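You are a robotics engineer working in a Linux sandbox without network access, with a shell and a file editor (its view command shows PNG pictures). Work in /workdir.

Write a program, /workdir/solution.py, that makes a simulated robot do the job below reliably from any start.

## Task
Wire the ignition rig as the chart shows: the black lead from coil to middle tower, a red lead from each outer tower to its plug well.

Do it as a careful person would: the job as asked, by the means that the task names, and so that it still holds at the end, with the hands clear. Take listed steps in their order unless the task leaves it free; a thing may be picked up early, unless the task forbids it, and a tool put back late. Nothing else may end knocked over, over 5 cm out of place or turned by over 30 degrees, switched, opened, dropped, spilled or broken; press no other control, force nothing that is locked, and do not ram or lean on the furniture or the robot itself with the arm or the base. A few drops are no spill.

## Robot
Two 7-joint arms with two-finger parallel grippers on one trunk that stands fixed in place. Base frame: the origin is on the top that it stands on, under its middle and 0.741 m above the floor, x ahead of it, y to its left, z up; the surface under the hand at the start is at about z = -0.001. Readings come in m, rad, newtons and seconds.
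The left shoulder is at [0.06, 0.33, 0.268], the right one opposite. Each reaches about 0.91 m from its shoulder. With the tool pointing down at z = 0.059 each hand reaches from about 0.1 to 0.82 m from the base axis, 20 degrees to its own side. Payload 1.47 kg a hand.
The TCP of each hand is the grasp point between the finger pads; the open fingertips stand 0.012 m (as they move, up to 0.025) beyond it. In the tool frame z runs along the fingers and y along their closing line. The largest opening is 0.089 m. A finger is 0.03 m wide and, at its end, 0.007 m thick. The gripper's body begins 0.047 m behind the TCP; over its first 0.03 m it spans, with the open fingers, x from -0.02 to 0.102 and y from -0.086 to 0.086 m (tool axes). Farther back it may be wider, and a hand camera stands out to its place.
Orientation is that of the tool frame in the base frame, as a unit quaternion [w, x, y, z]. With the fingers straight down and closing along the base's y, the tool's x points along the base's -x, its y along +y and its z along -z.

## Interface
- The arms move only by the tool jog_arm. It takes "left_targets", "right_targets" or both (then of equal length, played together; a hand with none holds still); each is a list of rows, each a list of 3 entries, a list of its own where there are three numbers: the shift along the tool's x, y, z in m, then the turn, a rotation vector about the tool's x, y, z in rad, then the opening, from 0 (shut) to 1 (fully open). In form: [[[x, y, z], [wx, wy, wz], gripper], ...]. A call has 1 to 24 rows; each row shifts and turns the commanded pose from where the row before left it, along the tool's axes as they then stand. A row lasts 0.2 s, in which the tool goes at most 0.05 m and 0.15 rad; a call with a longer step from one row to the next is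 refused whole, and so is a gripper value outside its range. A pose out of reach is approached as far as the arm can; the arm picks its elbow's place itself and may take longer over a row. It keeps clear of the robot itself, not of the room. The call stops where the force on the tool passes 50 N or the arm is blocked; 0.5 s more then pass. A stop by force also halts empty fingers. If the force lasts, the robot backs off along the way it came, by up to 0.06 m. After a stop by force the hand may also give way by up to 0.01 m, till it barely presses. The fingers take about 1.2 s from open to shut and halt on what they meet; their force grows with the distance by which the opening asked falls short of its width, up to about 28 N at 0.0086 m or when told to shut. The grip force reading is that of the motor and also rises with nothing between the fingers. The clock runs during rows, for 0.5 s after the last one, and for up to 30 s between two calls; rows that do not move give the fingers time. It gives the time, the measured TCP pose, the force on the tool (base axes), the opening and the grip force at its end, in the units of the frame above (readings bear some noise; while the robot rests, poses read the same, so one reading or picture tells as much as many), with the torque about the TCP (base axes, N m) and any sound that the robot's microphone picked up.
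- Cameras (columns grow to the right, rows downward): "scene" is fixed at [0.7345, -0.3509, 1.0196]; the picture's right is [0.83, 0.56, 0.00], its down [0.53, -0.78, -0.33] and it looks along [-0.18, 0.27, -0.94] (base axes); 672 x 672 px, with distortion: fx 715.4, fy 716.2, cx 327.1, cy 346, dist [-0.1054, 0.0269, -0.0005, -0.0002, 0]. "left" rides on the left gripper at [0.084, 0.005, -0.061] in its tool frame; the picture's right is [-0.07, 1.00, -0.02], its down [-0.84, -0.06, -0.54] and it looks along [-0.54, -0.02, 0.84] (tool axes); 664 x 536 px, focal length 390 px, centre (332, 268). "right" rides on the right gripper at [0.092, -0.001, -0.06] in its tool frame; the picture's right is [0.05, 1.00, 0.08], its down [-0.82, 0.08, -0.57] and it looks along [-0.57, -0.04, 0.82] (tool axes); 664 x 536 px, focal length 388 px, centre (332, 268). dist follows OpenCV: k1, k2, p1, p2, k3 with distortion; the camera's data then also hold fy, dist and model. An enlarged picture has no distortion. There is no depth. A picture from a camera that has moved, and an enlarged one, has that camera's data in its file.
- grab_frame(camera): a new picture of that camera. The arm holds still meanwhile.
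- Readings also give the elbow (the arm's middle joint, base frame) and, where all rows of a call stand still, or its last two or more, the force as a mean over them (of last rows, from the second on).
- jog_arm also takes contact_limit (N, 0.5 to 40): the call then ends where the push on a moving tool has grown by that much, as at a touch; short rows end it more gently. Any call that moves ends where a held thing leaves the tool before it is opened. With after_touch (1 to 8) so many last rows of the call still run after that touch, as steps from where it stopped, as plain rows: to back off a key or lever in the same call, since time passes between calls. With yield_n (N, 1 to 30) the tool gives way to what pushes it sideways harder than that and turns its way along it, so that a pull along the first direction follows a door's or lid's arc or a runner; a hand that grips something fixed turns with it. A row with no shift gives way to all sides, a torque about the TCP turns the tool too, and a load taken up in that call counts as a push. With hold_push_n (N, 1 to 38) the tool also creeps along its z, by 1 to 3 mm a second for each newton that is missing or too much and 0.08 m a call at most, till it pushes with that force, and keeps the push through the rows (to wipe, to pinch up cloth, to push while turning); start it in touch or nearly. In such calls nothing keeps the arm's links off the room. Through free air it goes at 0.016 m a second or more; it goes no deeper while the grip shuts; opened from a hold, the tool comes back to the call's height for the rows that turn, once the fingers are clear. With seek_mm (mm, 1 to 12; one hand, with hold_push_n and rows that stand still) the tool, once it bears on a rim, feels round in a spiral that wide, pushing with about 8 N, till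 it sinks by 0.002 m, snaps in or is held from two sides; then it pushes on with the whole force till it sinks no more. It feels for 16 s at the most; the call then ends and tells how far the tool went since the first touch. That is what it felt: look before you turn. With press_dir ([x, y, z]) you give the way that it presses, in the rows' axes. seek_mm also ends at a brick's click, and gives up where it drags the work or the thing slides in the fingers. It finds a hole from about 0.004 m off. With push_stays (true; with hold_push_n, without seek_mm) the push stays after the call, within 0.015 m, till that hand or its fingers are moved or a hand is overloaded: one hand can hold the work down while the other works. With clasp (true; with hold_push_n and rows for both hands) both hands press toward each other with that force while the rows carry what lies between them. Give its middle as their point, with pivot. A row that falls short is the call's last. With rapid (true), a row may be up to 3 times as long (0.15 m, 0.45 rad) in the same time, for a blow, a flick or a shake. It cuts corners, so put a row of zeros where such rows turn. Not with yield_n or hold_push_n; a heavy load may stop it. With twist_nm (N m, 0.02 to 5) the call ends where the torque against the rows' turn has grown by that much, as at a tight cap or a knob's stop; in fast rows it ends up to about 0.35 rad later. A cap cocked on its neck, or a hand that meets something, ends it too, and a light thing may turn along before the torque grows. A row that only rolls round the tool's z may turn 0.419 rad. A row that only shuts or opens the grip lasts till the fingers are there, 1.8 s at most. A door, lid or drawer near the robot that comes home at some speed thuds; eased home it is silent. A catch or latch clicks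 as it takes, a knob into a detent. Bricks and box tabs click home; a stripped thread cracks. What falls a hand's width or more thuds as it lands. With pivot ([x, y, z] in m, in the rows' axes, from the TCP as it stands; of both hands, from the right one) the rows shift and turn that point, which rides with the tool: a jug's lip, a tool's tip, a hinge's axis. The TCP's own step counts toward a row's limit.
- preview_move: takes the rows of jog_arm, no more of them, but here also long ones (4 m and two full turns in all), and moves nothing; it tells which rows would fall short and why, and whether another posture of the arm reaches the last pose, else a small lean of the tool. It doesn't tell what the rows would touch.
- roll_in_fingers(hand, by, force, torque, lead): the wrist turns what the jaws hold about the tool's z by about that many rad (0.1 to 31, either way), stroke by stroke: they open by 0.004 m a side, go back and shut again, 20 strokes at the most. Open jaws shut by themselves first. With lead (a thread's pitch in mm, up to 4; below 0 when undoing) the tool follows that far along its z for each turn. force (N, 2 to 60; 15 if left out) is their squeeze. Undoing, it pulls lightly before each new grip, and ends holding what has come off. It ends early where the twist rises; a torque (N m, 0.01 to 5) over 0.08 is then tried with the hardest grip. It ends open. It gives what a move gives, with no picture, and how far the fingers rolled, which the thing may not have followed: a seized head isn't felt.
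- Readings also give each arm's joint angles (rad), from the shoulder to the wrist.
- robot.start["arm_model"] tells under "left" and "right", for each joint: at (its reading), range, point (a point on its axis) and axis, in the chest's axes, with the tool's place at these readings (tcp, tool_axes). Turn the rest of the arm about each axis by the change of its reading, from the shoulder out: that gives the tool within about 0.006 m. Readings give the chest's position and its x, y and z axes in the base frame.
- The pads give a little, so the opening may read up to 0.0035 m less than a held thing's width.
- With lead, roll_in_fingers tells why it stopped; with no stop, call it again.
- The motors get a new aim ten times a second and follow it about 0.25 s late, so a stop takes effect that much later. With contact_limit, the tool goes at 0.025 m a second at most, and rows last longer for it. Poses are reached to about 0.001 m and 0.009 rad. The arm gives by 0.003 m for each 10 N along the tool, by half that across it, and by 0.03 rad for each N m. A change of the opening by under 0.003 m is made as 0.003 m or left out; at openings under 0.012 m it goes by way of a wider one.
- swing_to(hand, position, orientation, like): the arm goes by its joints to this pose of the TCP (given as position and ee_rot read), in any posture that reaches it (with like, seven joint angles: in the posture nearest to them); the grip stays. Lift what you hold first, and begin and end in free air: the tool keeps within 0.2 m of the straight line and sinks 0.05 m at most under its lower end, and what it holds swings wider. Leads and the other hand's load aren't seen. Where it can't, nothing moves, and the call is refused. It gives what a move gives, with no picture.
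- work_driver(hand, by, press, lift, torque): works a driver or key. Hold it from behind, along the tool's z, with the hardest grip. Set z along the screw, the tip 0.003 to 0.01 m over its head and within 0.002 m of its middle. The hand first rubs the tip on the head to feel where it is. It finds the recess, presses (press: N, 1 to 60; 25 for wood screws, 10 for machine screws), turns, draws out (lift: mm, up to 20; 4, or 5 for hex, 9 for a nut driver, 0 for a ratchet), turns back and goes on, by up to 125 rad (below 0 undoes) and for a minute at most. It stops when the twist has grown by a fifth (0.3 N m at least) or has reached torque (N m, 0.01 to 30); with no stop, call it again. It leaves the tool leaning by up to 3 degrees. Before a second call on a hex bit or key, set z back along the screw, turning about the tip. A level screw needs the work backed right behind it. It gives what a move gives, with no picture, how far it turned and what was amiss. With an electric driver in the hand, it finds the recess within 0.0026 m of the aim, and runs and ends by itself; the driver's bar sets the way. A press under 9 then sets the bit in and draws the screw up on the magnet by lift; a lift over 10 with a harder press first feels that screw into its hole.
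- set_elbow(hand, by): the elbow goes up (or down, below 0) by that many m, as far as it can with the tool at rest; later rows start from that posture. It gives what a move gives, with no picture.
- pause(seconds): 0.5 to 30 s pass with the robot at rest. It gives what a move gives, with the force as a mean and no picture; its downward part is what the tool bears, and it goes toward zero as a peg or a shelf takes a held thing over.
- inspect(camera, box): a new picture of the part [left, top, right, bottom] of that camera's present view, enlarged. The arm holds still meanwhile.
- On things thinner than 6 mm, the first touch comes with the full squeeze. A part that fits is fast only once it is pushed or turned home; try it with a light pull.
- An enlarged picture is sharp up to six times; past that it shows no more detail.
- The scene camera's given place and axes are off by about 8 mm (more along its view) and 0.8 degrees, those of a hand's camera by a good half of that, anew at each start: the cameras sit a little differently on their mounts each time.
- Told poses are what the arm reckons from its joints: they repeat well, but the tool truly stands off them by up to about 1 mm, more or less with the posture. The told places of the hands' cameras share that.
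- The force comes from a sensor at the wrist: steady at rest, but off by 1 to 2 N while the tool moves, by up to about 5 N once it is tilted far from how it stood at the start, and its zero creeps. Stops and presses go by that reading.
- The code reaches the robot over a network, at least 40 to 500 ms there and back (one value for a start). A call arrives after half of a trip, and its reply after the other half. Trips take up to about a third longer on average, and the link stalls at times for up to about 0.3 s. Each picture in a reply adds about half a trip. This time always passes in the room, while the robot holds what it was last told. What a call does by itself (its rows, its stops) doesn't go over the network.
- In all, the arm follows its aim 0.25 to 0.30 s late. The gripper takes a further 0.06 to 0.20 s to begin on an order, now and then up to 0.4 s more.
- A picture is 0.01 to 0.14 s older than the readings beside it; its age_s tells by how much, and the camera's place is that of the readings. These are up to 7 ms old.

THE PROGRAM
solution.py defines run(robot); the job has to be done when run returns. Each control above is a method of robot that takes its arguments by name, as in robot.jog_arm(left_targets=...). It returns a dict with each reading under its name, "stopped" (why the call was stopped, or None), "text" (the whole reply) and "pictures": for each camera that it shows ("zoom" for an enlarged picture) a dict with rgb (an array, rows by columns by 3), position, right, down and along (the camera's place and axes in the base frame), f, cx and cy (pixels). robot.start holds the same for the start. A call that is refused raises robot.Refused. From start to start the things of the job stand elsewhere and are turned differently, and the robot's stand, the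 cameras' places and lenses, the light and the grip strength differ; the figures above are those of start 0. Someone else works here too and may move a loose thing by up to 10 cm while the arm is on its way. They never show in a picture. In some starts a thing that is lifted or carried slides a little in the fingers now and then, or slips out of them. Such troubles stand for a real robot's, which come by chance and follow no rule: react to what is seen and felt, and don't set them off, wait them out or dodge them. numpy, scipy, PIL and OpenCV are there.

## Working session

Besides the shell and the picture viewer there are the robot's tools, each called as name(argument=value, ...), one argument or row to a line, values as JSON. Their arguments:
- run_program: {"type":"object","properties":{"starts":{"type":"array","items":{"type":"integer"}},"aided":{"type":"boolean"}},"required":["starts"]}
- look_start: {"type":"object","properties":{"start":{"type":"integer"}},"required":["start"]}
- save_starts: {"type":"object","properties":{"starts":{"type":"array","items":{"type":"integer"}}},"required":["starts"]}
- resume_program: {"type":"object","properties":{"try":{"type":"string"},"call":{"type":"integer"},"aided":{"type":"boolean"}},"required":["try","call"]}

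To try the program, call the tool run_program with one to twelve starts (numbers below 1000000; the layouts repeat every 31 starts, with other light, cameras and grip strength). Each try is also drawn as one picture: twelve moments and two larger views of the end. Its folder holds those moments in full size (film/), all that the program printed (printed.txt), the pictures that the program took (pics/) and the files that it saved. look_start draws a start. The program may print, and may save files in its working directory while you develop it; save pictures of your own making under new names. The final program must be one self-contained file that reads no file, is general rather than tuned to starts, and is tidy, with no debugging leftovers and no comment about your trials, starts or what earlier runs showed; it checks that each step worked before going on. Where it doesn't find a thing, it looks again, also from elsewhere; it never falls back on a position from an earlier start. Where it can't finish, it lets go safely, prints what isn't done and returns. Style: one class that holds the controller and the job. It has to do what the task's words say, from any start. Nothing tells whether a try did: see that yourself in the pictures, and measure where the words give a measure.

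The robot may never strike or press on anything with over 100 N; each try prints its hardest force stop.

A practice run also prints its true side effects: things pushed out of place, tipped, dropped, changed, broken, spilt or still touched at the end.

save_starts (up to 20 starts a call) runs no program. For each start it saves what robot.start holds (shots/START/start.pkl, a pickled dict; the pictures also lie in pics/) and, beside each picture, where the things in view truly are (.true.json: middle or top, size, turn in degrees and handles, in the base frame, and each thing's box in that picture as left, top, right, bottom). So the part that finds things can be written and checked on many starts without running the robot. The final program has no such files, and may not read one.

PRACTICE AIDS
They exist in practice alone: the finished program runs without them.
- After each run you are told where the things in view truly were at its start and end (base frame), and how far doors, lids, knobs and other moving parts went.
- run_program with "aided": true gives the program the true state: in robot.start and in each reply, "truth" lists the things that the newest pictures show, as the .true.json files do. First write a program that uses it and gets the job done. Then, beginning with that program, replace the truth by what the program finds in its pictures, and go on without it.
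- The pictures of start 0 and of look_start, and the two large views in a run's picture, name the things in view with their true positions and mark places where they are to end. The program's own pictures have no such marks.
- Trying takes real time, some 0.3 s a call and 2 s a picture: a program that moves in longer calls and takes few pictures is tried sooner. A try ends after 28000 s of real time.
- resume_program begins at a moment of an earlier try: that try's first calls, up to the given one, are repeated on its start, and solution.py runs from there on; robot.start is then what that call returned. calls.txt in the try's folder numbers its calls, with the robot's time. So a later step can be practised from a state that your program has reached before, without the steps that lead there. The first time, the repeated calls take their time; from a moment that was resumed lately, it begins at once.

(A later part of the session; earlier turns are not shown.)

```bash
cd /workdir; cat src/50_leads.py src/60_plan.py src/70_act.py src/80_job.py
```

```text
    # ---------------------------------------------------------------- telling the leads apart

    def survey(self, eyes):
        self.views = []
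        for eye in eyes:
            view = self.look(self.from_rig((0.3 * eye[0], 0.09, 0.08)), self.from_rig(eye), self.rig_axes[:, 0])
            if view:
                self.views.append(self.add_tints(view))

    def seated(self, name):
        return Record(colour=self.plugged[name], face=self.socket(name), axis=-UP)

    @staticmethod
    def arch(first, second):
        """Points along the bow in which a cable stands between two boots."""
        t = np.linspace(0, 1, 60)[:, None]
        handle = np.linspace(0.02, 0.4, 40)[:, None, None]
        a, b = (boot.face - BOOT_LENGTH * boot.axis for boot in (first, second))
        bows = (a + (b - a) * t ** 2 * (3 - 2 * t)
                - 3 * handle * t * (1 - t) * ((1 - t) * first.axis + t * second.axis))
        return bows[abs(length(np.diff(bows, axis=1)).sum(1) - CABLE_LENGTH[first.colour]).argmin()]

    def free_ends(self, colour, tied):
        """The boots that may be plugged next: the end of the lead in socket tied, or else any."""
        boots = [boot for boot in self.find_boots(self.views, colour) if 2 * boot.body + boot.pin > 1.4]
        count = (2 if colour == "black" else 8) - list(self.plugged.values()).count(colour)
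        single, paired = boots[:count], []
        span = CABLE_LENGTH[colour] + 2 * BOOT_LENGTH - 0.007

        def crook(pair):
            a, b = pair
            line = a.face - b.face
            return abs(length(line) - span) / 0.1 + length(a.axis - unit(line)) + length(b.axis + unit(line))

        while len(single) > 1:
            a, b = min(itertools.combinations(single, 2), key=crook)
            if tied and crook((a, b)) > 0.9:
                break
            a.other_end, b.other_end = b.face, a.face
            paired += [a, b]
            single = [boot for boot in single if boot is not a and boot is not b]
        for boot in single:
            boot.tied = tied
            boot.other_end = self.socket(tied) if tied else boot.face - span * unit(boot.axis * [1, 1, 0])
        if tied:
            return [boot for boot in single if length(boot.face - boot.other_end) < span][:1]
        return paired + single

    def lies_flat(self, boot):
        return abs(self.to_rig(self.middle(boot))[2] - BARREL_RADIUS) < 0.003 and abs(boot.axis[2]) < 0.12

    def confirm(self, boot):
        """The boot as a close look shows it, or None if it is no longer there."""
        view = self.add_tints(self.picture(self.middle(boot), 0.11))
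        drawn = self.random.normal(0, 0.5, (600, 6)) @ ANY_WAY
        near = self.match_boot([view], boot.colour, boot.face + drawn[:, :3], unit(boot.axis + drawn[:, 3:]))
        if 2 * near.body + near.pin < 1.0:
            return None
        sight = unit(boot.face - view.origin)
        near.face += sight * ((boot.face - near.face) @ sight)
        near.axis = unit(near.axis + sight * ((boot.axis - near.axis) @ sight))
        near = self.refine_boot([view] + self.open_views(self.views, self.middle(boot)), near, ANY_WAY)
        if self.lies_flat(near):
            near.face[2], near.axis = self.rig_origin[2] + BARREL_RADIUS, unit(near.axis * [1, 1, 0])
            near = self.refine_boot([view], near, ANY_WAY[[0, 1, 3, 4]])
        return near if length(self.middle(near) - self.middle(boot)) < 0.008 else None

    # ---------------------------------------------------------------- planning

    @staticmethod
    def grip(lean, depth):
        """A held boot in the tool frame: its face, and its axes (toward the hand, across, pin)."""
        axes = turn([0, np.pi / 2 - lean, 0])
        toward_hand = FINGER_CORNER @ axes[:, 0] + depth
        along_pin = FINGER_CORNER * [-1, 1, 1] @ axes[:, 2] + FACE_LEAD
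        face = axes @ [toward_hand, 0, along_pin]
        x, _, z = (face - np.linspace(0, BARREL_LENGTH)[:, None] * axes[:, 2]).T
        between_pads = np.mean((abs(x) < abs(FINGER_CORNER[0])) & (z < FINGER_CORNER[2]))
        return Record(face=face, axes=axes, cost=2 * (1 - between_pads) + 300 * excess(0.007, depth))

    @staticmethod
    def tool_pose(grip, face, axes):
        """The tool's pose that gives a held boot this face and these axes."""
        tool = axes @ grip.axes.T
        return face - tool @ grip.face, tool

    @staticmethod
    def upright(side):
        """The axes of a boot that is held pin down with the hand at this bearing from it."""
        return turn(np.asarray(side)[..., None] * UP) @ np.diag([1.0, -1.0, -1.0])

    def shoulder(self):
        return self.forward(self.reading("joint angles")[None])[2][0, 1]

    def pose_cost(self, place, axes, own=None):
        """The cost of a pose at a boot, with the way in along the fingers and the arm's reach."""
        x, y, z = np.einsum("...i,...ij->j...", self.shoulder() - place, axes)
        to_wrist = np.hypot(np.hypot(x, y) - 0.076, z + 0.247)
        return (self.hand_crowding(place, axes, own) + 60 * excess(abs(to_wrist - 0.41), 0.17)
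                + BARRED * (to_wrist > 0.65)
                + self.hand_crowding(place - 0.5 * STAND_OFF * axes[..., 2], axes, own) / 2
                + self.hand_crowding(place - STAND_OFF * axes[..., 2], axes, own) / 2)

    def routes(self, boot, name):
        """Ways for a boot's face: up, along its lead, by some point at some height, to the socket."""
        goal, floor = self.socket(name), self.rig_origin[2]
        outward = unit((boot.face - boot.other_end) * [1, 1, 0])
        across = np.cross(UP, unit((goal - boot.face) * [1, 1, 0]))
        hauls = (0.0, -0.05, -0.11) if boot.tied else (-0.12, -0.05, 0.02, 0.09, 0.16)
        routes = []
        for haul, aside, rise in itertools.product(hauls, (0, 0.07, -0.07, 0.14, -0.14),
                                                   (0.045, 0.08, 0.12, 0.22)):
            start = boot.face + haul * outward
            keys = np.array([boot.face, boot.face + 0.025 * UP, start,
                             (start + goal) / 2 + aside * across, goal])
            keys[2:, 2] = max(goal[2] + rise, boot.face[2] + 0.025, floor + 0.11)
            routes.append(keys)
        return np.einsum("sk,rkx->rsx", ROUTE_STEPS, routes)

    def cable_cost(self, boot, routes):
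        """What the routes do to the lead, and the bearing of its cable from the held boot."""
        reach = CABLE_LENGTH[boot.colour] + 2 * BOOT_LENGTH - 0.12 * SWING_STEPS
        end, bearings, cost = np.tile(boot.other_end, (len(routes), 1)), [], 0
        for face, span in zip(routes.transpose(1, 0, 2), reach):
            gap = (face - end) * [1, 1, 0]
            if boot.tied:
                cost += 100 * excess(length(face - end), span - 0.05)
            else:
                slack = np.sqrt(np.maximum(span ** 2 - (face - end)[:, 2] ** 2, 0.1 ** 2))
                end = end + unit(gap) * excess(length(gap), slack)[:, None]
            bearings.append(bearing(-gap))
        if not boot.tied:
            away = length((end - self.shoulder())[:, :2])
            span = length((end - routes[:, -1])[:, :2])
            cost += (60 * excess(0.06, self.rig_distance(end)) + 15 * excess(abs(away - 0.5), 0.08)
                     + 15 * excess(abs(span - 0.2), 0.04))
        cost += 3 * length(np.diff(routes, axis=1)).sum(1) + (8 if boot.tied else 40) * excess(routes[:, -1, 2], 0.17)
        return cost, np.unwrap(np.transpose(bearings)), end

    def options(self, boot, name, count, scatter):
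        """Promising ways to grip a boot and carry it to a socket, judged by the hand alone."""
        rolls = np.radians(np.r_[np.arange(-180, 180, 15), -8, 8])
        top = bearing(boot.axis)
        lying = turn(turn_between(-UP, boot.axis))
        sides = np.radians(np.arange(0, 360, 15)) + bearing(self.rig_axes[:, 0])
        grips = [self.grip(*grip) for grip in GRIPS]
        take = np.array([self.pose_cost(*self.tool_pose(grip, boot.face, lying @ self.upright(top + rolls)))
                         + grip.cost for grip in grips])
        put = np.array([self.pose_cost(*self.tool_pose(grip, self.socket(name), self.upright(sides)), boot.tied)
                        for grip in grips])
        both = take[:, :, None] + put[:, None]
        g, r, s = np.nonzero(both < min(BARRED, np.partition(both, 3000, axis=None)[3000]))
        routes = self.routes(boot, name)
        route_cost, cable, landings = self.cable_cost(boot, routes)
        # The hand turns about the boot the way that never takes it across the boot's own cable.
        first = (top + rolls[r, None] - cable[:, 0]) % (2 * np.pi)
        last = (sides[s, None] - cable[:, -1]) % (2 * np.pi)
        swept = cable[:, -1] - cable[:, 0]
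        spin = last - first + swept
        nearest = np.max([abs(first + share * spin - (cable[:, k] - cable[:, 0]) - np.pi)
                          for k, share in enumerate(SPIN_STEPS)], axis=0)
        cost = ((take[g, r] + put[g, s])[:, None] + route_cost + 5 * excess(nearest, 1.6) ** 2
                + 0.25 * abs(spin) + (0.3 if boot.tied else 0.1) * (spin - 2 * swept) ** 2)
        order = np.argsort(cost - scatter * self.random.gumbel(size=cost.shape), axis=None)
        options = []
        for k, way in zip(*np.unravel_index(order[:count], cost.shape)):
            faces = routes[way] + ROUTE_STEPS[:, -1:] * 0.04 * level(sides[s[k]])
            axes = (turn(SPIN_STEPS[:, None] * spin[k, way] * UP)
                    @ turn((1 - SWING_STEPS[:, None]) * turn_between(-UP, boot.axis))
                    @ self.upright(top + rolls[r[k]]))
            faces = np.vstack([faces, self.socket(name) + np.outer([HOVER, 0], UP)])
            axes = np.concatenate([axes, axes[[-1, -1]]])
            places, tools = self.tool_pose(grips[g[k]], faces, axes)
            options.append(Record(boot=boot, socket=name, grip=grips[g[k]], side=sides[s[k]],
                                  faces=faces, pins=axes[..., 2], places=places, axes=tools,
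                                  landing=landings[way], cost=cost[k, way]))
        return options

    def plan(self, choices):
        """The best way to do one of the (boot, socket, cost) choices with this arm, or None."""
        best = None
        for scatter in (0.5, 1.5, 4.0):
            options = []
            for boot, name, extra in choices:
                for option in self.options(boot, name, 400, scatter):
                    option.cost += extra
                    options.append(option)
            if not options:
                return None
            own = options[0].boot.tied
            places, axes, faces, pins, cost = (np.array([getattr(option, key) for option in options])
                                               for key in ("places", "axes", "faces", "pins", "cost"))
            body = faces[:, 2:-2, None] + pins[:, 2:-2, None] * np.linspace(0.008, -0.1, 7)[:, None]
            cost += (self.hand_crowding(places[:, 2:-2], axes[:, 2:-2], own, 0.015).max(1)
                     + self.crowding(body, BARREL_RADIUS, 0.015, own).max(1))
            kept = np.argsort(cost - scatter * self.random.gumbel(size=len(cost)))[:80]
            ready, index = self.seek_postures(places[kept, 0] - STAND_OFF * axes[kept, 0, :, 2],
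                                              axes[kept, 0], 8)
            if not len(ready):
                continue
            index = kept[index]
            postures, miss = self.track(ready, places[index], axes[index])
            flat = postures.reshape(-1, 7)
            toil = (self.strain(flat) + self.crowding(*self.arm_balls(flat), 0.04, own)).reshape(miss.shape)
            jump = np.abs(np.diff(postures, axis=1)).max((1, 2))
            total = (cost[index] + toil.max(1) + toil[:, -1] + 3 * excess(jump, 0.6)
                     + BARRED * (miss.max(1) > 0.002))
            if total.min() < (best.cost if best else BARRED):
                best = options[index[total.argmin()]]
                best.cost, best.ready = total.min(), ready[total.argmin()]
                best.postures = postures[total.argmin()]
            if best and best.cost < cost.min() + 2:
                break
        return best

    # ---------------------------------------------------------------- handling a boot

    def holds_boot(self):
        return 0.0135 < self.reading("grip_width") < 0.0195 and self.opening[self.hand] == SHUT

    def pick(self, plan):
        """Look at the boot once more from close by, and grip it where it is now."""
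        if not self.travel(plan.ready):
            return False
        boot = self.confirm(plan.boot)
        if boot is None:
            return False
        held = turn(turn_between(plan.boot.axis, boot.axis)) @ plan.axes[0] @ plan.grip.axes
        place, axes = self.tool_pose(plan.grip, boot.face, held)
        opening = NARROW if self.lies_flat(boot) else WIDE
        self.opening[self.hand] = opening
        self.follow([(place - 0.025 * axes[:, 2], axes)], pace=0.015)
        for _ in range(4):
            self.follow([(place, axes)], pace=0.005, contact_limit=6)
            if length(self.pose()[0] - place) < 0.002:
                self.set_grip(SHUT)
                return self.holds_boot()
            self.set_grip(opening + 0.010)  # a finger rests on a neighbouring lead: push that aside
            self.set_grip(opening)
        return False

    def carry(self, plan):
        poses = list(zip(plan.places, plan.axes))
        return all(self.follow(part, pace=0.025) and self.holds_boot()
                   for part in (poses[1:6], poses[6:-1]))

    def press(self, name, seek):
        """Push the held boot down, feeling for the hole first; tell whether it clicked."""
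        down = (self.pose()[1].T @ -UP).tolist()
        feel = {"seek_mm": seek} if seek else {}
        reply = self.hold_still(24 if seek else 10, hold_push_n=37, press_dir=down, **feel)
        return "snap" in str(reply.get("heard"))

    def plug(self, plan):
        """Set the pin on its socket and press the boot home."""
        goal = self.socket(plan.socket)
        upright = self.upright(plan.side)
        for seek in (5, 8, 10):
            grip = self.gauge(plan.grip, plan.boot.colour)
            self.follow([self.tool_pose(grip, goal + height * UP, upright)
                         for height in (HOVER, PIN_LENGTH + 0.004)], pace=0.01)
            if self.press(plan.socket, seek):
                return True
            self.follow([self.tool_pose(grip, goal + HOVER * UP, upright)], pace=0.005)
            if not self.holds_boot():
                break
        return False

    def let_go(self):
        """Open the fingers and draw the hand back along them."""
        self.set_grip(OPEN)
        place, axes = self.pose()
        return self.follow([(place - STAND_OFF * axes[:, 2] + 0.005 * UP, axes)], pace=0.015)

    # ---------------------------------------------------------------- the job

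    def plug_one_end(self, colour, ends):
        tied = next((name for name in ends if name in self.plugged), None)
        for attempt in range(3):
            self.survey(SURVEYS[attempt % len(SURVEYS)])
            boots = self.free_ends(colour, tied)
            if tied and boots:
                self.arches[tied] = self.arch(self.seated(tied), boots[0])
            names = [name for name in ends if name != tied][:2 if colour == "black" else 1]
            plan = self.plan([(boot, name, 0.0) for boot in boots for name in names])
            if plan is None:
                continue
            done = self.pick(plan) and self.carry(plan) and self.plug(plan)
            self.let_go()
            if done:
                self.plugged[plan.socket] = colour
                other = self.seated(tied) if tied else Record(face=plan.landing, axis=-UP)
                self.arches[tied or plan.socket] = self.arch(self.seated(plan.socket), other)
                return
        raise RuntimeError(f"the {colour} lead could not be plugged in")

    def work(self):
        self.find_rig()
        for colour, ends in [("black", ("coil", "middle")), ("red", ("D", "2")), ("red", ("A", "1")),
                             ("red", ("B", "3")), ("red", ("C", "4"))]:
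            while any(name not in self.plugged for name in ends):
                self.plug_one_end(colour, ends)
```

```bash
cd /workdir; cat dev/harness.py dev/mk.py dev/run_full.py dev/run_ins.py dev/say.sh dev/off.py dev/tags.py dev/common.py; ls; ls runs 2>/dev/null | tail -20
```

```text
# ======================= development harness =======================
import pickle, time
class Dev(IgnitionJob):
    def __init__(self, robot):
        self.log=[]; self.t0=time.time(); self.tag='start'; self.ncall=0; self.out=open('say.txt','w')
        pickle.dump(dict(robot.start),open('start.pkl','wb'))
        super().__init__(robot)
    def say(self,*a):
        print(f"[{self.ncall} t={self.now['t']:.0f} r={time.time()-self.t0:.0f} c={time.process_time():.0f}]",*a,file=self.out,flush=True)
    def call(self, control, **k):
        try: o=super().call(control,**k)
        except self.robot.Refused as e:
            self.say('REFUSED',control,e); raise
        self.ncall+=1
        if o.get('stopped') or o.get('heard'): self.say(control,'STOP' if o.get('stopped') else '',str(o.get('stopped'))[:110],'| heard',o.get('heard'),'F',self.reading('contact_force'),'at',self.rr(self.pose()[0]))
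        if control=='swing_to' and np.abs(self.reading('joint angles')-k['like']).max()>.35: self.say('SWING DIFFERS',np.round(k['like'],2),self.reading('joint angles'))
        for name,p in (o.get('pictures') or {}).items():
            self.log.append(dict(call=self.ncall,tag=self.tag,name=name,cam=k.get('camera'),pic={a:b for a,b in p.items() if a!='rgb'},truth=o.get('truth'),pose=self.pose(),q=self.reading('joint angles'),width=float(self.reading('grip_width')),state=self.state()))
        return o
    def note(self,kind,**k): self.log.append(dict(kind=kind,call=self.ncall,pose=self.pose(),q=self.reading('joint angles'),width=float(self.reading('grip_width')),state=self.state(),**k))
    def mm(self,v): return np.round(np.asarray(v)*1000,1).tolist()
    def rr(self,v): return np.round(self.to_rig(v)*1000).astype(int).tolist()
    def state(self):
        return pickle.dumps({k:v for k,v in vars(self).items() if k not in('robot','now','log','t0','tag','ncall','out','views')})
    def dump(self):
        pickle.dump(self.log,open('log.pkl','wb'))
    def scene(self,P=None,size=.6):
        tag,self.tag=self.tag,'scene'
        v=self.as_view(self.robot.start['pictures']['scene']); H,W=v.rgb.shape[:2]
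        q,d=self.project(v,self.from_rig((0,.05,.12)) if P is None else P); r=min(size/2*v.focal[0]/d,H/2-1,W/2-1); q=np.clip(q,r,np.array([W,H])-r)
        o=self.call('inspect',camera='scene',box=[int(x) for x in(q[0]-r,q[1]-r,q[0]+r,q[1]+r)]); self.tag=tag; return o
    def calibrate(self):
        self.tag='calib'; ok=super().calibrate()
        self.say('calib',ok,self.hand,self.mm(self.rig_origin),round(np.degrees(bearing(self.rig_axes[:,0])),2),self.mm(self.mount_error.get(self.hand,0)))
        t=[x for l in self.log for x in (l.get('truth') or []) if x['name']=='ignition rig']
        if t: self.say('  rig err',self.mm(self.rig_origin-[*t[0]['centre'][:2],t[0]['foot_top_z'][0]]))
        return ok
    def true_boot(self,P):
        t=[x for x in self.now.get('truth') or [] if 'boot' in x['name']]
        return min(t,key=lambda x:length(x['centre']-P)) if t else None
    def plan(self,choices):
        self.note('plan',choices=choices); p=super().plan(choices)
        if p is None: self.say('NO PLAN',self.hand); return p
        self.say('PLAN',self.hand,p.boot.colour,'->',p.socket,'boot',self.rr(p.boot.face),'tied',p.boot.tied,'cost %.1f'%p.cost,'lean %.0f'%np.degrees(np.arcsin(p.grip.axes[2,2])),'flip' if p.grip.axes[0,2]<0 else '','gc %.1f'%p.grip.cost,'side %.0f'%np.degrees(wrapped(p.side-bearing(self.rig_axes[:,0]))),'keys',self.rr(p.faces[[5,9,13]]))
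        return p
    def pick(self,plan):
        self.tag='pick'; ok=super().pick(plan); self.say('pick',ok,self.reading('grip_width'),self.reading('grasp_force')); return ok
    def carry(self,plan):
        self.tag='carry'; ok=super().carry(plan); self.say('carry',ok,self.reading('grip_width'),'dq %.2f'%abs(self.reading('joint angles')-plan.postures[-2]).max()); return ok
    def plug(self,plan):
        self.tag='plug'; self.note('plug',plan=plan); ok=super().plug(plan); p,R=self.pose()
        self.say('plug',ok,'nominal face off',self.mm((p+R@plan.grip.face-self.socket(plan.socket))@self.upright(plan.side))); return ok
    def survey(self,*a):
        self.tag='survey'; r=super().survey(*a); self.dump(); return r
    def free_ends(self,colour,tied):
        B=super().free_ends(colour,tied)
        self.say('free',colour,tied,len(B),*[(self.rr(self.middle(b)),'t%d'%np.degrees(np.arccos(-b.axis[2])),'%.2f/%.2f'%(b.body,b.pin)) for b in B if tied or not self.lies_flat(b)],'TRUE',[(x['name'][0],self.rr(np.array(x['centre'])),x['tilt']) for x in self.now.get('truth') or [] if 'boot' in x['name'] and 2<x['tilt']<87])
        return B
    def confirm(self,boot):
        self.tag='confirm'; self.note('confirm',boot=boot); b=super().confirm(boot); t=self.true_boot(boot.face); self.tag='pick'
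        self.say('confirm',b and ('moved',self.mm(self.middle(b)-self.middle(boot)),'%.2f/%.2f'%(b.body,b.pin),'t%d'%np.degrees(np.arccos(-b.axis[2]))),t and ('err',self.mm(self.middle(b or boot)-t['centre']),t['tilt'])); return b
    def gauge(self,grip,colour):
        self.tag='gauge'; g=super().gauge(grip,colour); p,R=self.pose(); t=self.true_boot(p); self.tag='plug'
        self.say('gauge',g and (self.mm((g.face-grip.face)@grip.axes),'%.0fdeg %.2f/%.2f'%(np.degrees((g.axes[:,2]@grip.axes)[0]),g.body,g.pin)),t and g and ('err',self.mm((g.face-.012*g.axes[:,2]-R.T@(t['centre']-p))@grip.axes),'tilt',t['tilt'])); return g
    def let_go(self,*a,**k):
        r=super().let_go(*a,**k); self.scene(); return r
"""mk.py script [run call]: build solution.py, optionally with the state of an earlier run at a call"""
import sys,glob,pickle,base64,zlib,numpy as np
out=''.join(open(f).read() for f in sorted(glob.glob('/workdir/src/*.py')))+open('/workdir/dev/harness.py').read()
if len(sys.argv)>2:
    run,call=sys.argv[2],int(sys.argv[3])
    L=[l for l in pickle.load(open(f'/workdir/runs/{run}/log.pkl','rb')) if l['call']<=call]
    st=pickle.load(open(f'/workdir/runs/{run}/start.pkl','rb'))
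    pics={k:{**p,'rgb':np.zeros_like(p['rgb'])} for k,p in st['pictures'].items()}
    plans=[l['plan'] for l in L if 'plan' in l]
    out+='\nSAVED=%r\n'%base64.b64encode(zlib.compress(pickle.dumps((L[-1]['state'],pics,plans[-1] if plans else None,call))))
    out+='''
def restore(cls,robot):
    import base64,zlib
    state,pics,plan,call=pickle.loads(zlib.decompress(base64.b64decode(SAVED)))
    robot.start['pictures']=pics
    j=cls(robot); vars(j).update(pickle.loads(state)); j.ncall=call
    return j,plan
'''
out+=open('/workdir/dev/'+sys.argv[1]).read()
open('/workdir/solution.py','w').write(out)
class D2(Dev):
    def find_rig(self):
        super().find_rig()
        self.chart=self.from_rig(np.array([*itertools.product(np.arange(-.3,.22,.03),[.5,.55],np.arange(0,.27,.03))]))
def run(robot):
    j=D2(robot)
    try: j.work()
    except RuntimeError as e: j.say('FAILED',e); print(e)
    finally: j.dump()
def run(robot):
    j,plan=restore(Dev,robot)
    goal=j.socket(plan.socket); W=j.upright(plan.side)
    grip=j.gauge(plan.grip,plan.boot.colour)
    j.follow([j.tool_pose(grip,goal+h*UP,W) for h in(HOVER,PIN_LENGTH+.002)],pace=.01)
    j.hold_still(3); F0=j.reading('mean force'); M0=j.reading('moment')
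    R0=j.pose()[1]
    for k in range(22):
        o=j.jog([(R0.T@-UP*.0015,np.zeros(3))]+[(np.zeros(3),np.zeros(3))]*2)
        p,R=j.pose()
        print(k,j.mm((p+R@grip.face-goal)@W),'tilt',np.degrees((R@grip.axes[:,2])@W)[:2].round(1),'F',((j.reading('contact_force')-F0)@W).round(1),'M',((j.reading('moment')-M0)@W).round(2),j.reading('grip_width'),o.get('heard'),o['stopped'])
        if o.get('heard') or o['stopped']: break
    j.scene(goal,.12); print(j.rr(np.array(j.true_boot(goal)['centre'])),j.true_boot(goal)['tilt'])
    j.dump()
#!/bin/bash
# say.sh run [width]
sed -e 's/stopped in row \([0-9]*\) ([a-z]* hand): /r\1 /' -e 's/the force on the tool changed by as much as was asked[^|]*/touch /' -e 's/it sank and bears again[^|]*/sank /' -e 's/; the commanded[^|]*/ /' -e 's/ r=[0-9]* c=[0-9]*//' -e 's/jog_arm STOP //' -e 's/| heard None//' -e "s/'//g" -e 's/, /,/g' /workdir/runs/$1/say.txt | cut -c1-${2:-200}
"""offline access to the program's methods on logged runs"""
import sys, glob, pickle, os, types, numpy as np, cv2
sys.path.insert(0,'/workdir/dev')
import common
src=''.join(open(f).read() for f in sorted(glob.glob('/workdir/src/*.py')))
S=types.ModuleType('S'); exec(compile(src,'/workdir/view/all.py','exec'),S.__dict__); open('/workdir/view/all.py','w').write(src)
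globals().update({k:v for k,v in S.__dict__.items() if not k.startswith('__')})
np.set_printoptions(precision=3,suppress=True,linewidth=170)
class FakeRobot:
    class Refused(Exception): pass
    def __init__(s,start): s.start=start
def job_for(run,entry=None):
    n=int(run.rstrip('/').split('start')[-1])
    p=f'/workdir/runs/{run}/start.pkl'
    st=pickle.load(open(p,'rb')) if os.path.exists(p) else common.load(n%31)
    j=S.IgnitionJob(FakeRobot(st))
    if entry is not None:
        vars(j).update(pickle.loads(entry['state']))
        j.now[j.hand+'_joint angles']=entry['q']; j.now[j.hand+'_position']=entry['pose'][0]
        j.now[j.hand+'_ee_rot']=np.roll(S.Rotation.from_matrix(entry['pose'][1]).as_quat(),1); j.now[j.hand+'_grip_width']=entry['width']
    return j
def log_of(run):
    L=pickle.load(open(f'/workdir/runs/{run}/log.pkl','rb'))
    files=sorted((f for f in glob.glob(f'/workdir/runs/{run}/pics/*.png') if not os.path.basename(f).startswith('000_')),key=lambda f:int(os.path.basename(f).split('_')[0]))
    P=[l for l in L if 'pic' in l]
    for l in P:
        if 'file' in l: l['file']=f'/workdir/runs/{run}/'+l['file']
    if P and 'file' not in P[0]:
        files=files[len(files)-len(P):]
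        for l,f in zip(P,files): l['file']=f
    return L
def view_of(j,l,correct=True):
    v=j.as_view({**l['pic'],'rgb':cv2.imread(l['file'])[...,::-1].copy()})
    return j.corrected(v,j.mount_error.get(j.hand,np.zeros(6))) if correct and l['cam']!='scene' else v
"""tags.py cols scale run:tag[:i,j,..] ..."""
from off import *
n=int(sys.argv[1]); sc=float(sys.argv[2]); ims=[]
for a in sys.argv[3:]:
    r,tag,*sel=a.split(':'); L=[l for l in log_of(r) if 'pic' in l]
    L=[l for l in L if l['tag']==tag] if not tag[0].isdigit() else [l for l in L if str(l['call']) in tag.split(',')]
    if sel: L=[L[int(i)] for i in sel[0].split(',') if int(i)<len(L)]
    for l in L:
        im=cv2.resize(cv2.imread(l['file'])[...,::-1],None,fx=sc,fy=sc,interpolation=cv2.INTER_AREA if sc<1 else cv2.INTER_CUBIC)
        cv2.putText(im,f"{r} {l['call']}",(3,14),0,.45,(0,255,0),1); ims.append(im)
common.grid(ims,n,'/workdir/view/m.png')
import cv2, numpy as np, pickle, json, glob, os
def starts():
    return sorted(int(os.path.basename(p)) for p in glob.glob('/workdir/shots/*') if os.path.exists(p+'/start.pkl'))
def load(i): return pickle.load(open(f'/workdir/shots/{i}/start.pkl','rb'))
def truth(i,cam='scene'): return json.load(open(f'/workdir/shots/{i}/pics/000_{cam}.true.json'))['things']
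def project(p,P):
    P=np.asarray(P,float); d=P-p['position']
    x=d@np.array(p['right']); y=d@np.array(p['down']); z=d@np.array(p['along'])
    x=x/z;y=y/z
    if p.get('dist') is not None:
        k1,k2,p1,p2,k3=p['dist']; r=x*x+y*y; g=1+k1*r+k2*r*r+k3*r**3
        x,y=x*g+2*p1*x*y+p2*(r+2*x*x), y*g+p1*(r+2*y*y)+2*p2*x*y
    return np.stack([p['cx']+p['f']*x,p['cy']+p.get('fy',p['f'])*y],-1)
def rect(p,o,u,v,nu,nv):
    a,b=np.meshgrid(np.arange(nu),np.arange(nv))
    P=np.array(o)+a[...,None]*np.array(u)+b[...,None]*np.array(v)
    m=project(p,P).astype(np.float32)
    return cv2.remap(p['rgb'],m[...,0],m[...,1],cv2.INTER_CUBIC)
def grid(ims,n,path):
    h=max(i.shape[0] for i in ims); w=max(i.shape[1] for i in ims)
    out=np.zeros((h*((len(ims)+n-1)//n),w*n,3),np.uint8)
    for k,i in enumerate(ims):
        if i.ndim==2: i=np.dstack([i]*3)
        out[k//n*h:k//n*h+i.shape[0],k%n*w:k%n*w+i.shape[1]]=i
    cv2.imwrite(path,out[...,::-1])
def pic(path):
    path=path.replace('.png','')
    p={k:(np.array(v) if isinstance(v,list) else v) for k,v in json.load(open(path+'.json')).items()}
    p['rgb']=cv2.imread(path+'.png')[...,::-1].copy(); return p
def ray(p,uv):
    d=p['along']+p['right']*(uv[0]-p['cx'])/p['f']+p['down']*(uv[1]-p['cy'])/p.get('fy',p['f']); return d/np.linalg.norm(d)
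dev
pics
runs
shots
solution.py
src
start0
view
003_start26
004_start1
005_start1
006_start1
007_start1
008_start1
009_start1
010_start1
010_start12
010_start15
010_start2
011_start1
011_start12
011_start2
011_start9
012_start0
012_start12
012_start2
012_start9
013_start0
```

```bash
cd /workdir; for r in 012_start0 012_start2; do echo == $r; dev/say.sh $r 170; done; ls runs/012_start0 runs/012_start0/film; cat runs/013_start0/printed.txt
```

```text
== 012_start0
[19 t=24] calib True right [564.9,-214.7,7.4] 6.03 [-5.0,-3.0,0.4,-0.4,-2.6,-6.6]
[19 t=24]   rig err [-0.1,-0.7,0.4]
[31 t=36] free black None 2 TRUE []
[31 t=36] PLAN right black -> middle boot [-172,96,8] tied None cost 9.7 lean 46  gc 2.5 side 150 keys [[-52,96,157],[16,48,157],[50,20,157]]
[34 t=47] confirm (moved,[-0.0,0.4,0.2],0.84/0.79,t90) (err,[-0.5,0.0,0.9],90)
[37 t=52] pick True 0.0168 27.8
[39 t=58] carry True 0.0168 dq 0.07
[40 t=58] gauge ([-0.0,-0.6,0.1],-1deg 0.55/0.81) (err,[0.6,-0.6,-0.2],tilt,1)
[42 t=64] r21 sank  F [-1.7 -1.   0.4] at [64,14,141]
[44 t=66] gauge ([7.6,-1.2,-1.0],-8deg 0.18/0.82) (err,[7.5,-0.4,-0.8],tilt,12)
[48 t=94] gauge ([10.2,-1.3,0.2],0deg 0.41/-0.00) (err,[3.4,-1.4,10.1],tilt,96)
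[50 t=103] r24 sank  F [-2.5 -1.6  1.3] at [62,13,126]
[51 t=106] plug False nominal face off [-11.4,2.0,-28.2]
[69 t=126] free black None 1 ([109,-11,125],t140,0.78/0.79) TRUE [(b,[129,-166,-149],19)]
[69 t=126] PLAN right black -> middle boot [107,-4,134] tied None cost 2.4 lean 9  gc 0.4 side 105 keys [[103,16,159],[106,77,159],[75,39,159]]
[72 t=137] confirm (moved,[-0.0,0.3,0.4],0.79/0.84,t140) (err,[0.2,-0.3,-0.3],140)
[75 t=142] pick True 0.0164 28.4
[77 t=150] carry True 0.0164 dq 0.06
[78 t=150] gauge ([0.5,0.1,1.0],1deg 0.70/0.46) (err,[0.1,0.1,0.7],tilt,1)
[80 t=159] r24 sank | heard snap F [-2.6 -1.  -0.7] at [80,21,129]
[80 t=159] plug True nominal face off [-2.0,0.2,0.8]
[96 t=176] free black middle 1 ([-135,-60,129],t47,0.76/0.54) TRUE [(b,[-135,-59,129],47)]
[96 t=176] PLAN right black -> coil boot [-144,-62,121] tied middle cost 8.4 lean 34  gc 0.7 side -105 keys [[-37,-33,186],[79,-17,186],[185,-39,186]]
[99 t=188] confirm (moved,[0.4,-0.1,-0.8],0.63/0.69,t46) (err,[0.2,-0.6,-0.5],47)
[102 t=193] pick True 0.0168 27.9
[104 t=201] carry True 0.0168 dq 0.15
[105 t=201] gauge ([1.4,0.0,-0.2],1deg 0.78/0.81) (err,[-0.2,-0.0,0.3],tilt,1)
[107 t=206] r17 sank  F [ 0.9 -1.4  1.8] at [191,-16,139]
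[109 t=208] gauge ([1.1,-0.3,-0.2],1deg 0.77/0.82) (err,[0.4,-0.0,0.4],tilt,1)
[111 t=216] r24 sank  F [ 0.7 -1.5  0.7] at [191,-16,137]
[113 t=218] gauge ([1.7,-0.1,-0.5],2deg 0.77/0.81) (err,[0.0,-0.7,0.1],tilt,0)
[115 t=227] r24 sank  F [ 0.7 -1.4  0.4] at [191,-17,137]
[116 t=229] plug False nominal face off [-1.1,0.3,-27.4]
[134 t=252] free black middle 1 ([-26,-147,130],t25,0.83/0.25) TRUE [(b,[-25,-146,130],25)]
[134 t=252] PLAN right black -> coil boot [-29,-152,119] tied middle cost 5.3 lean 46  gc 1.0 side -105 keys [[37,-64,151],[116,-32,151],[185,-39,151]]
[137 t=263] confirm (moved,[0.4,0.3,-0.3],0.82/0.53,t25) (err,[-0.3,-0.7,0.4],25)
[140 t=268] pick True 0.016 27.8
[142 t=274] carry True 0.0156 dq 0.31
[143 t=274] gauge ([-0.3,0.2,0.4],0deg 0.75/0.81) (err,[0.3,-0.1,0.1],tilt,1)
[145 t=281] r22 sank | heard snap F [ 0.  -1.7  1.3] at [192,-15,136]
[145 t=281] plug True nominal face off [-1.1,-0.2,0.6]
[161 t=302] free red None 8 TRUE []
[161 t=302] PLAN right red -> D boot [-167,150,8] tied None cost 9.8 lean 46  gc 1.6 side -135 keys [[-187,150,147],[-2,122,147],[81,-52,147]]
[164 t=318] confirm (moved,[0.1,0.3,0.3],0.88/0.79,t90) (err,[-0.4,0.2,0.9],90)
[166 t=321] r6 touch  F [-2.   0.8 -0.8] at [-133,150,32]
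[170 t=326] pick True 0.0168 28.0
[172 t=334] carry True 0.0168 dq 0.25
[173 t=334] gauge ([-1.7,0.2,0.5],1deg 0.76/0.41) (err,[-1.1,-0.5,0.6],tilt,0)
[175 t=340] r20 sank | heard snap F [ 0.3 -1.9  2. ] at [93,-41,127]
[175 t=340] plug True nominal face off [-4.1,0.2,0.9]
[190 t=356] free red D 1 ([162,163,27],t15,0.76/0.42) TRUE [(r,[162,164,27],15)]
[190 t=356] PLAN right red -> 2 boot [159,162,15] tied D cost 4.6 lean 46  gc 1.0 side -105 keys [[146,114,110],[-26,118,110],[-140,-39,110]]
[193 t=365] confirm (moved,[0.3,0.5,-0.3],0.80/0.54,t16) (err,[0.2,-0.5,0.0],15)
[196 t=370] pick True 0.0168 27.8
[198 t=377] carry True 0.0168 dq 0.08
[199 t=377] gauge ([-0.7,0.3,-0.9],5deg 0.75/0.79) (err,[-1.6,0.2,0.7],tilt,2)
[201 t=388] r24 sank  F [ 0.7 -1.6 -1. ] at [-135,-18,89]
[203 t=390] gauge ([3.1,-0.3,-3.2],15deg 0.74/0.81) (err,[-0.8,-0.4,0.8],tilt,7)
[205 t=403] r24 sank  F [ 0.9 -1.6  0.3] at [-136,-19,87]
[207 t=405] gauge ([5.9,-0.6,-4.4],17deg 0.69/0.78) (err,[2.2,-0.5,0.1],tilt,6)
[209 t=417] r24 sank  F [ 0.4 -1.6  0.2] at [-135,-19,87]
[210 t=419] plug False nominal face off [-6.7,0.6,-25.2]
[228 t=440] free red D 1 ([-217,90,19],t52,0.78/0.61) TRUE [(r,[-217,91,19],53)]
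[228 t=440] PLAN right red -> 2 boot [-226,93,12] tied D cost 1.4 lean 34  gc 0.7 side 135 keys [[-179,77,110],[-154,38,110],[-158,28,110]]
[231 t=451] confirm (moved,[0.1,0.4,-0.1],0.83/0.72,t52) (err,[-0.1,-0.3,0.3],53)
[234 t=456] pick True 0.0168 27.8
[236 t=462] carry True 0.0168 dq 0.11
[237 t=462] gauge ([1.8,-0.6,0.4],4deg 0.77/0.79) (err,[1.0,-0.1,-0.1],tilt,1)
[239 t=474] r24 sank | heard snap F [-0.8 -1.8 -0.2] at [-143,15,88]
[239 t=474] plug True nominal face off [-2.9,0.4,1.4]
[255 t=490] free red None 6 TRUE []
[255 t=490] PLAN right red -> A boot [-168,204,8] tied None cost 9.4 lean 46  gc 2.5 side 150 keys [[-188,204,147],[-113,40,147],[26,-4,147]]
[258 t=504] confirm (moved,[-0.2,0.4,0.5],0.88/0.79,t90) (err,[-0.6,-0.2,0.9],90)
[261 t=509] pick True 0.0168 28.1
[263 t=517] carry True 0.0168 dq 0.07
[264 t=517] gauge ([4.4,0.2,-0.4],10deg 0.76/0.82) (err,[1.0,0.2,-0.4],tilt,8)
[266 t=523] r19 sank | heard snap F [-1.7 -2.   1.1] at [39,-10,123]
[266 t=523] plug True nominal face off [-7.2,0.5,0.2]
[282 t=540] free red A 1 ([175,192,25],t21,0.86/0.61) TRUE [(r,[174,193,27],23)]
[282 t=540] PLAN right red -> 1 boot [172,196,14] tied A cost 6.9 lean 46  gc 1.0 side -105 keys [[149,151,144],[-87,199,144],[-200,-39,144]]
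[285 t=549] confirm (moved,[0.4,0.5,-0.1],0.88/0.70,t22) (err,[1.1,-0.6,-1.8],23)
[288 t=554] pick True 0.0168 28.0
[291 t=562] carry False 0.0164 dq 1.69
[310 t=587] free red A 1 ([-126,219,15],t36,0.83/0.70) TRUE [(r,[-126,219,16],37)]
[310 t=587] PLAN right red -> 1 boot [-130,225,5] tied A cost 2.2 lean 34  gc 0.7 side 120 keys [[-100,185,144],[-145,93,144],[-210,35,144]]
[313 t=598] confirm (moved,[0.4,-0.3,0.3],0.85/0.79,t37) (err,[0.0,-0.4,-0.5],37)
[316 t=603] pick True 0.016 27.5
[318 t=610] carry True 0.016 dq 0.07
[319 t=610] gauge ([1.6,-0.4,0.5],2deg 0.74/0.78) (err,[0.9,-0.3,-0.3],tilt,1)
[321 t=615] r19 sank  F [-1.2 -1.6  0.2] at [-199,16,97]
[323 t=617] gauge ([-5.3,0.5,0.1],-10deg 0.74/0.79) (err,[-3.7,1.0,0.5],tilt,1)
[327 t=638] gauge ([3.0,-0.5,1.1],5deg 0.75/0.81) (err,[0.5,-0.3,0.0],tilt,15)
[329 t=646] r24 sank  F [-0.7 -1.3  0.7] at [-198,17,94]
[330 t=648] plug False nominal face off [-2.4,0.5,-29.5]
[337 t=656] swing_to  None | heard thud F [ 0.6 -0.7 -0.2] at [-118,250,359]
[345 t=663] free red A 1 ([-168,189,22],t38,0.58/0.59) TRUE [(r,[-168,189,23],39)]
[345 t=663] PLAN right red -> 1 boot [-174,194,13] tied A cost 1.8 lean 34  gc 0.7 side 120 keys [[-137,160,110],[-164,80,110],[-210,35,110]]
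[348 t=670] confirm (moved,[0.2,0.0,0.5],0.65/0.77,t39) (err,[-0.3,-0.7,0.1],39)
[351 t=675] pick True 0.0168 28.2
[353 t=680] carry True 0.0168 dq 0.05
[354 t=680] gauge ([0.5,-0.7,-0.1],2deg 0.77/0.78) (err,[0.1,-0.4,0.1],tilt,1)
[356 t=687] r24 sank | heard snap F [-1.  -0.4  0.2] at [-199,17,89]
[356 t=687] plug True nominal face off [-2.5,0.8,1.1]
[372 t=704] free red None 4 TRUE []
[372 t=704] PLAN right red -> B boot [-337,176,8] tied None cost 6.1 lean 63  gc 1.3 side 165 keys [[-287,176,147],[-88,165,147],[22,34,147]]
[375 t=718] confirm (moved,[-0.2,-0.2,0.3],0.88/0.76,t90) (err,[-0.0,0.2,0.9],90)
[378 t=723] pick True 0.0168 28.3
[380 t=731] carry True 0.0168 dq 0.15
[381 t=731] gauge ([1.0,-0.4,-0.3],2deg 0.72/0.78) (err,[1.1,-0.5,-0.1],tilt,0)
[383 t=737] r21 sank | heard snap F [ 0.8 -1.1  0.2] at [41,30,126]
[383 t=737] plug True nominal face off [-4.0,0.6,2.9]
[399 t=755] free red B 1 ([79,177,20],t46,0.88/0.61) TRUE [(r,[79,178,21],47)]
[399 t=755] PLAN right red -> 3 boot [71,174,11] tied B cost 8.2 lean 34  gc 0.7 side -90 keys [[71,174,184],[-54,131,184],[-70,-40,184]]
[402 t=766] confirm (moved,[0.2,0.3,-0.3],0.90/0.70,t47) (err,[-0.1,-1.0,-1.2],47)
[405 t=771] pick True 0.0168 28.3
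[407 t=778] carry True 0.0168 dq 0.02
[408 t=778] gauge ([0.5,-0.3,-1.0],2deg 0.73/0.81) (err,[-0.3,-0.6,0.5],tilt,1)
[410 t=782] r10 sank  F [1.5 3.4 4.1] at [-65,-11,109]
[412 t=784] gauge ([1.1,-0.6,-1.3],2deg 0.75/0.81) (err,[-0.0,-0.5,-0.2],tilt,1)
[414 t=788] r10 sank  F [1.8 3.5 4.1] at [-66,-11,109]
[416 t=789] gauge ([2.1,-0.4,-1.7],5deg 0.76/0.81) (err,[0.5,-0.6,-0.3],tilt,0)
[418 t=793] r10 sank  F [1.9 3.6 4.3] at [-65,-10,108]
[419 t=794] plug False nominal face off [-3.8,0.3,-26.1]
[423 t=800] r7 the force on the tool passed its limit at 65 N (the readings are from after the | heard pop F [-0.2 -0.5  2.1] at [-120,-57,330]
[424 t=801] jog_arm  None | heard thud,thud,thud,thud F [ 0.  -0.4 -0.1] at [-110,-61,287]
[439 t=822] free red B 0 TRUE []
[439 t=822] NO PLAN right
[451 t=842] free red B 0 TRUE []
[451 t=842] NO PLAN right
[451 t=842] FAILED the red lead could not be plugged in
== 012_start2
[19 t=28] calib True left [531.3,209.9,8.2] 175.07 [1.6,1.3,-3.4,-10.5,-7.0,-2.4]
[19 t=28]   rig err [-0.7,-0.1,0.2]
[31 t=44] free black None 2 TRUE []
[31 t=44] PLAN left black -> middle boot [171,96,8] tied None cost 4.9 lean 9  gc 0.4 side 60 keys [[121,96,157],[51,95,157],[105,35,157]]
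[34 t=55] confirm (moved,[-0.5,-0.3,0.5],0.84/0.80,t90) (err,[-0.2,-0.2,0.7],90)
[36 t=60] r7 touch  F [-0.7  1.1  3. ] at [150,97,33]
[39 t=63] r2 touch  F [-0.2  0.6  2.2] at [149,97,32]
[42 t=67] r2 touch  F [-0.3  0.3  0.8] at [149,97,31]
[45 t=71] r2 touch  F [-0.1  0.4  1.2] at [149,95,31]
[47 t=74] pick False 0.0209 0.0
[66 t=100] free black None 2 TRUE []
[66 t=100] PLAN left black -> middle boot [172,97,9] tied None cost 4.8 lean 9  gc 1.4 side 45 keys [[122,96,157],[51,95,157],[113,28,157]]
[69 t=112] confirm (moved,[-0.1,0.1,-0.2],0.80/0.80,t90) (err,[-0.2,-0.5,0.7],90)
[71 t=116] r7 touch  F [-0.5 -0.3  0. ] at [149,99,34]
[75 t=122] pick True 0.0167 28.1
[77 t=128] carry True 0.0167 dq 0.07
[78 t=128] gauge ([1.2,0.5,0.3],3deg 0.54/0.78) (err,[1.2,0.4,1.5],tilt,1)
[80 t=139] r24 sank  F [ 0.1 -0.7  0.9] at [102,18,131]
[82 t=141] gauge ([1.7,0.2,-1.2],10deg 0.55/0.78) (err,[-0.5,-0.0,0.7],tilt,6)
[84 t=149] r24 the force on the tool passed its limit at 87 N (the readings are from after the  F [ 1.3 -0.8  3.1] at [102,17,129]
[86 t=151] gauge ([4.5,-0.2,-0.6],13deg 0.58/0.49) (err,[1.5,-0.7,1.4],tilt,1)
[88 t=157] r18 the force on the tool passed its limit at 69 N (the readings are from after the  F [18.5  2.7  0.4] at [102,17,128]
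[89 t=159] plug False nominal face off [-3.9,0.3,-30.2]
[90 t=160] jog_arm  None | heard thud F [ 0.3 -0.6 -0.9] at [102,16,157]
[105 t=178] free black None 2 ([-260,69,8],t78,0.73/0.32) ([39,0,91],t105,0.60/0.33) TRUE [(b,[-260,68,9],80)]
[105 t=178] PLAN left black -> middle boot [49,-5,94] tied None cost 6.6 lean 9  gc 1.4 side -105 keys [[69,-9,157],[77,-5,157],[75,-39,157]]
[109 t=193] confirm (moved,[-0.2,-0.1,0.2],0.68/0.47,t106) (err,[-0.5,0.3,-0.0],106)
[112 t=198] pick True 0.0163 28.0
[114 t=206] carry True 0.0163 dq 1.61
[115 t=206] gauge ([4.1,0.3,1.6],3deg 0.54/0.80) (err,[3.1,0.1,2.6],tilt,1)
[117 t=216] r24 sank  F [1.8 0.7 2.1] at [78,-24,135]
[119 t=218] gauge ([2.5,0.1,-0.0],6deg 0.60/0.80) (err,[1.1,-0.3,1.1],tilt,0)
[121 t=232] r24 sank  F [2.3 1.1 1.4] at [78,-24,131]
[123 t=234] gauge ([5.8,0.1,-0.6],13deg 0.56/0.80) (err,[2.7,-0.4,2.1],tilt,4)
[125 t=243] r24 sank  F [1.8 0.4 1. ] at [78,-24,130]
[126 t=245] plug False nominal face off [-5.6,0.2,-29.3]
[129 t=248] FAILED the black lead could not be plugged in
runs/012_start0:
calls.txt
film
film.png
log.pkl
pics
printed.txt
say.txt
solution.py
start.pkl

runs/012_start0/film:
00_0s.png
01_24s.png
02_58s.png
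03_108s.png
04_147s.png
05_196s.png
06_262s.png
07_334s.png
08_426s.png
09_530s.png
10_716s.png
11_842s.png
0 [0.5, -0.1, -16.5] tilt [ 0.2 -0. ] F [ 0.1  0.1 -0.2] M [0.01 0.01 0.03] 0.0168 None None
1 [0.6, 0.0, -14.9] tilt [ 0.2 -0. ] F [-0.1  0.1  0.1] M [0.01 0.01 0.04] 0.0168 None None
2 [0.7, 0.1, -13.9] tilt [ 0.2 -0. ] F [ 0.   0.  -0.2] M [ 0.03 -0.01  0.04] 0.0168 None None
3 [-0.1, 0.0, -12.3] tilt [ 0. -0.] F [-0.6 -0.4 -0.9] M [ 0.02 -0.02  0.  ] 0.0168 None None
4 [-0.1, 0.0, -11.8] tilt [ 0. -0.] F [-0.7  0.2 -2.2] M [ 0.   -0.05  0.  ] 0.0168 None None
5 [0.2, -0.1, -11.2] tilt [ 0. -0.] F [-0.3  0.7 -3.6] M [-0.02 -0.1  -0.01] 0.0168 None None
6 [0.1, -0.1, -10.8] tilt [-0.2  0. ] F [ 0.   1.2 -4.9] M [-0.03 -0.11  0.  ] 0.0168 None None
7 [0.1, -0.1, -10.3] tilt [-0.2  0. ] F [ 0.2  1.7 -6.1] M [-0.05 -0.11  0.  ] 0.0168 None None
8 [0.1, -0.2, -9.9] tilt [-0.3  0. ] F [ 0.4  2.  -7.5] M [-0.08 -0.11 -0.03] 0.0168 None None
9 [0.1, -0.2, -6.0] tilt [-0.2  0. ] F [-0.2  1.2 -4.7] M [-0.04 -0.1   0.01] 0.0168 None None
10 [0.1, -0.2, -6.0] tilt [-0.2  0. ] F [ 0.4  1.7 -6.5] M [-0.06 -0.09 -0.01] 0.0168 None None
11 [0.2, -0.2, -5.7] tilt [-0.2  0. ] F [ 0.5  2.3 -7.5] M [-0.08 -0.13  0.01] 0.0168 None None
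12 [0.2, -0.2, -5.3] tilt [-0.2  0. ] F [ 0.8  2.8 -8.8] M [-0.09 -0.16  0.  ] 0.0168 None None
13 [0.2, -0.3, -5.0] tilt [-0.4 -0. ] F [  1.2   3.5 -11. ] M [-0.13 -0.14 -0.03] 0.0168 None None
14 [0.1, -0.3, -4.6] tilt [-0.4  0.1] F [  1.4   4.2 -12.6] M [-0.15 -0.14 -0.03] 0.0168 None None
15 [0.1, -0.5, -4.3] tilt [-0.4 -0.1] F [  1.7   4.5 -13.8] M [-0.18 -0.15 -0.05] 0.0168 None None
16 [0.1, -0.4, -4.1] tilt [-0.6 -0. ] F [  1.9   5.  -15.2] M [-0.21 -0.16 -0.06] 0.0168 None None
17 [-0.0, -0.6, -4.0] tilt [-0.7 -0. ] F [  2.3   5.5 -16.5] M [-0.23 -0.18 -0.07] 0.0168 None None
18 [-0.0, -0.6, -3.8] tilt [-0.7 -0. ] F [  2.5   6.1 -17.7] M [-0.24 -0.19 -0.06] 0.0168 None None
19 [0.0, -0.8, -3.6] tilt [-0.7 -0.1] F [  2.8   6.7 -19.2] M [-0.24 -0.17 -0.07] 0.0168 None None
20 [0.1, -0.5, -3.2] tilt [-0.8 -0.1] F [  3.4   7.7 -21.7] M [-0.27 -0.19 -0.1 ] 0.0168 None None
21 [-0.3, -0.4, 0.6] tilt [-0.6 -0.1] F [  2.6   5.6 -18.4] M [-0.19 -0.14 -0.06] 0.0168 snap None
[195, 0, 118] 1
```

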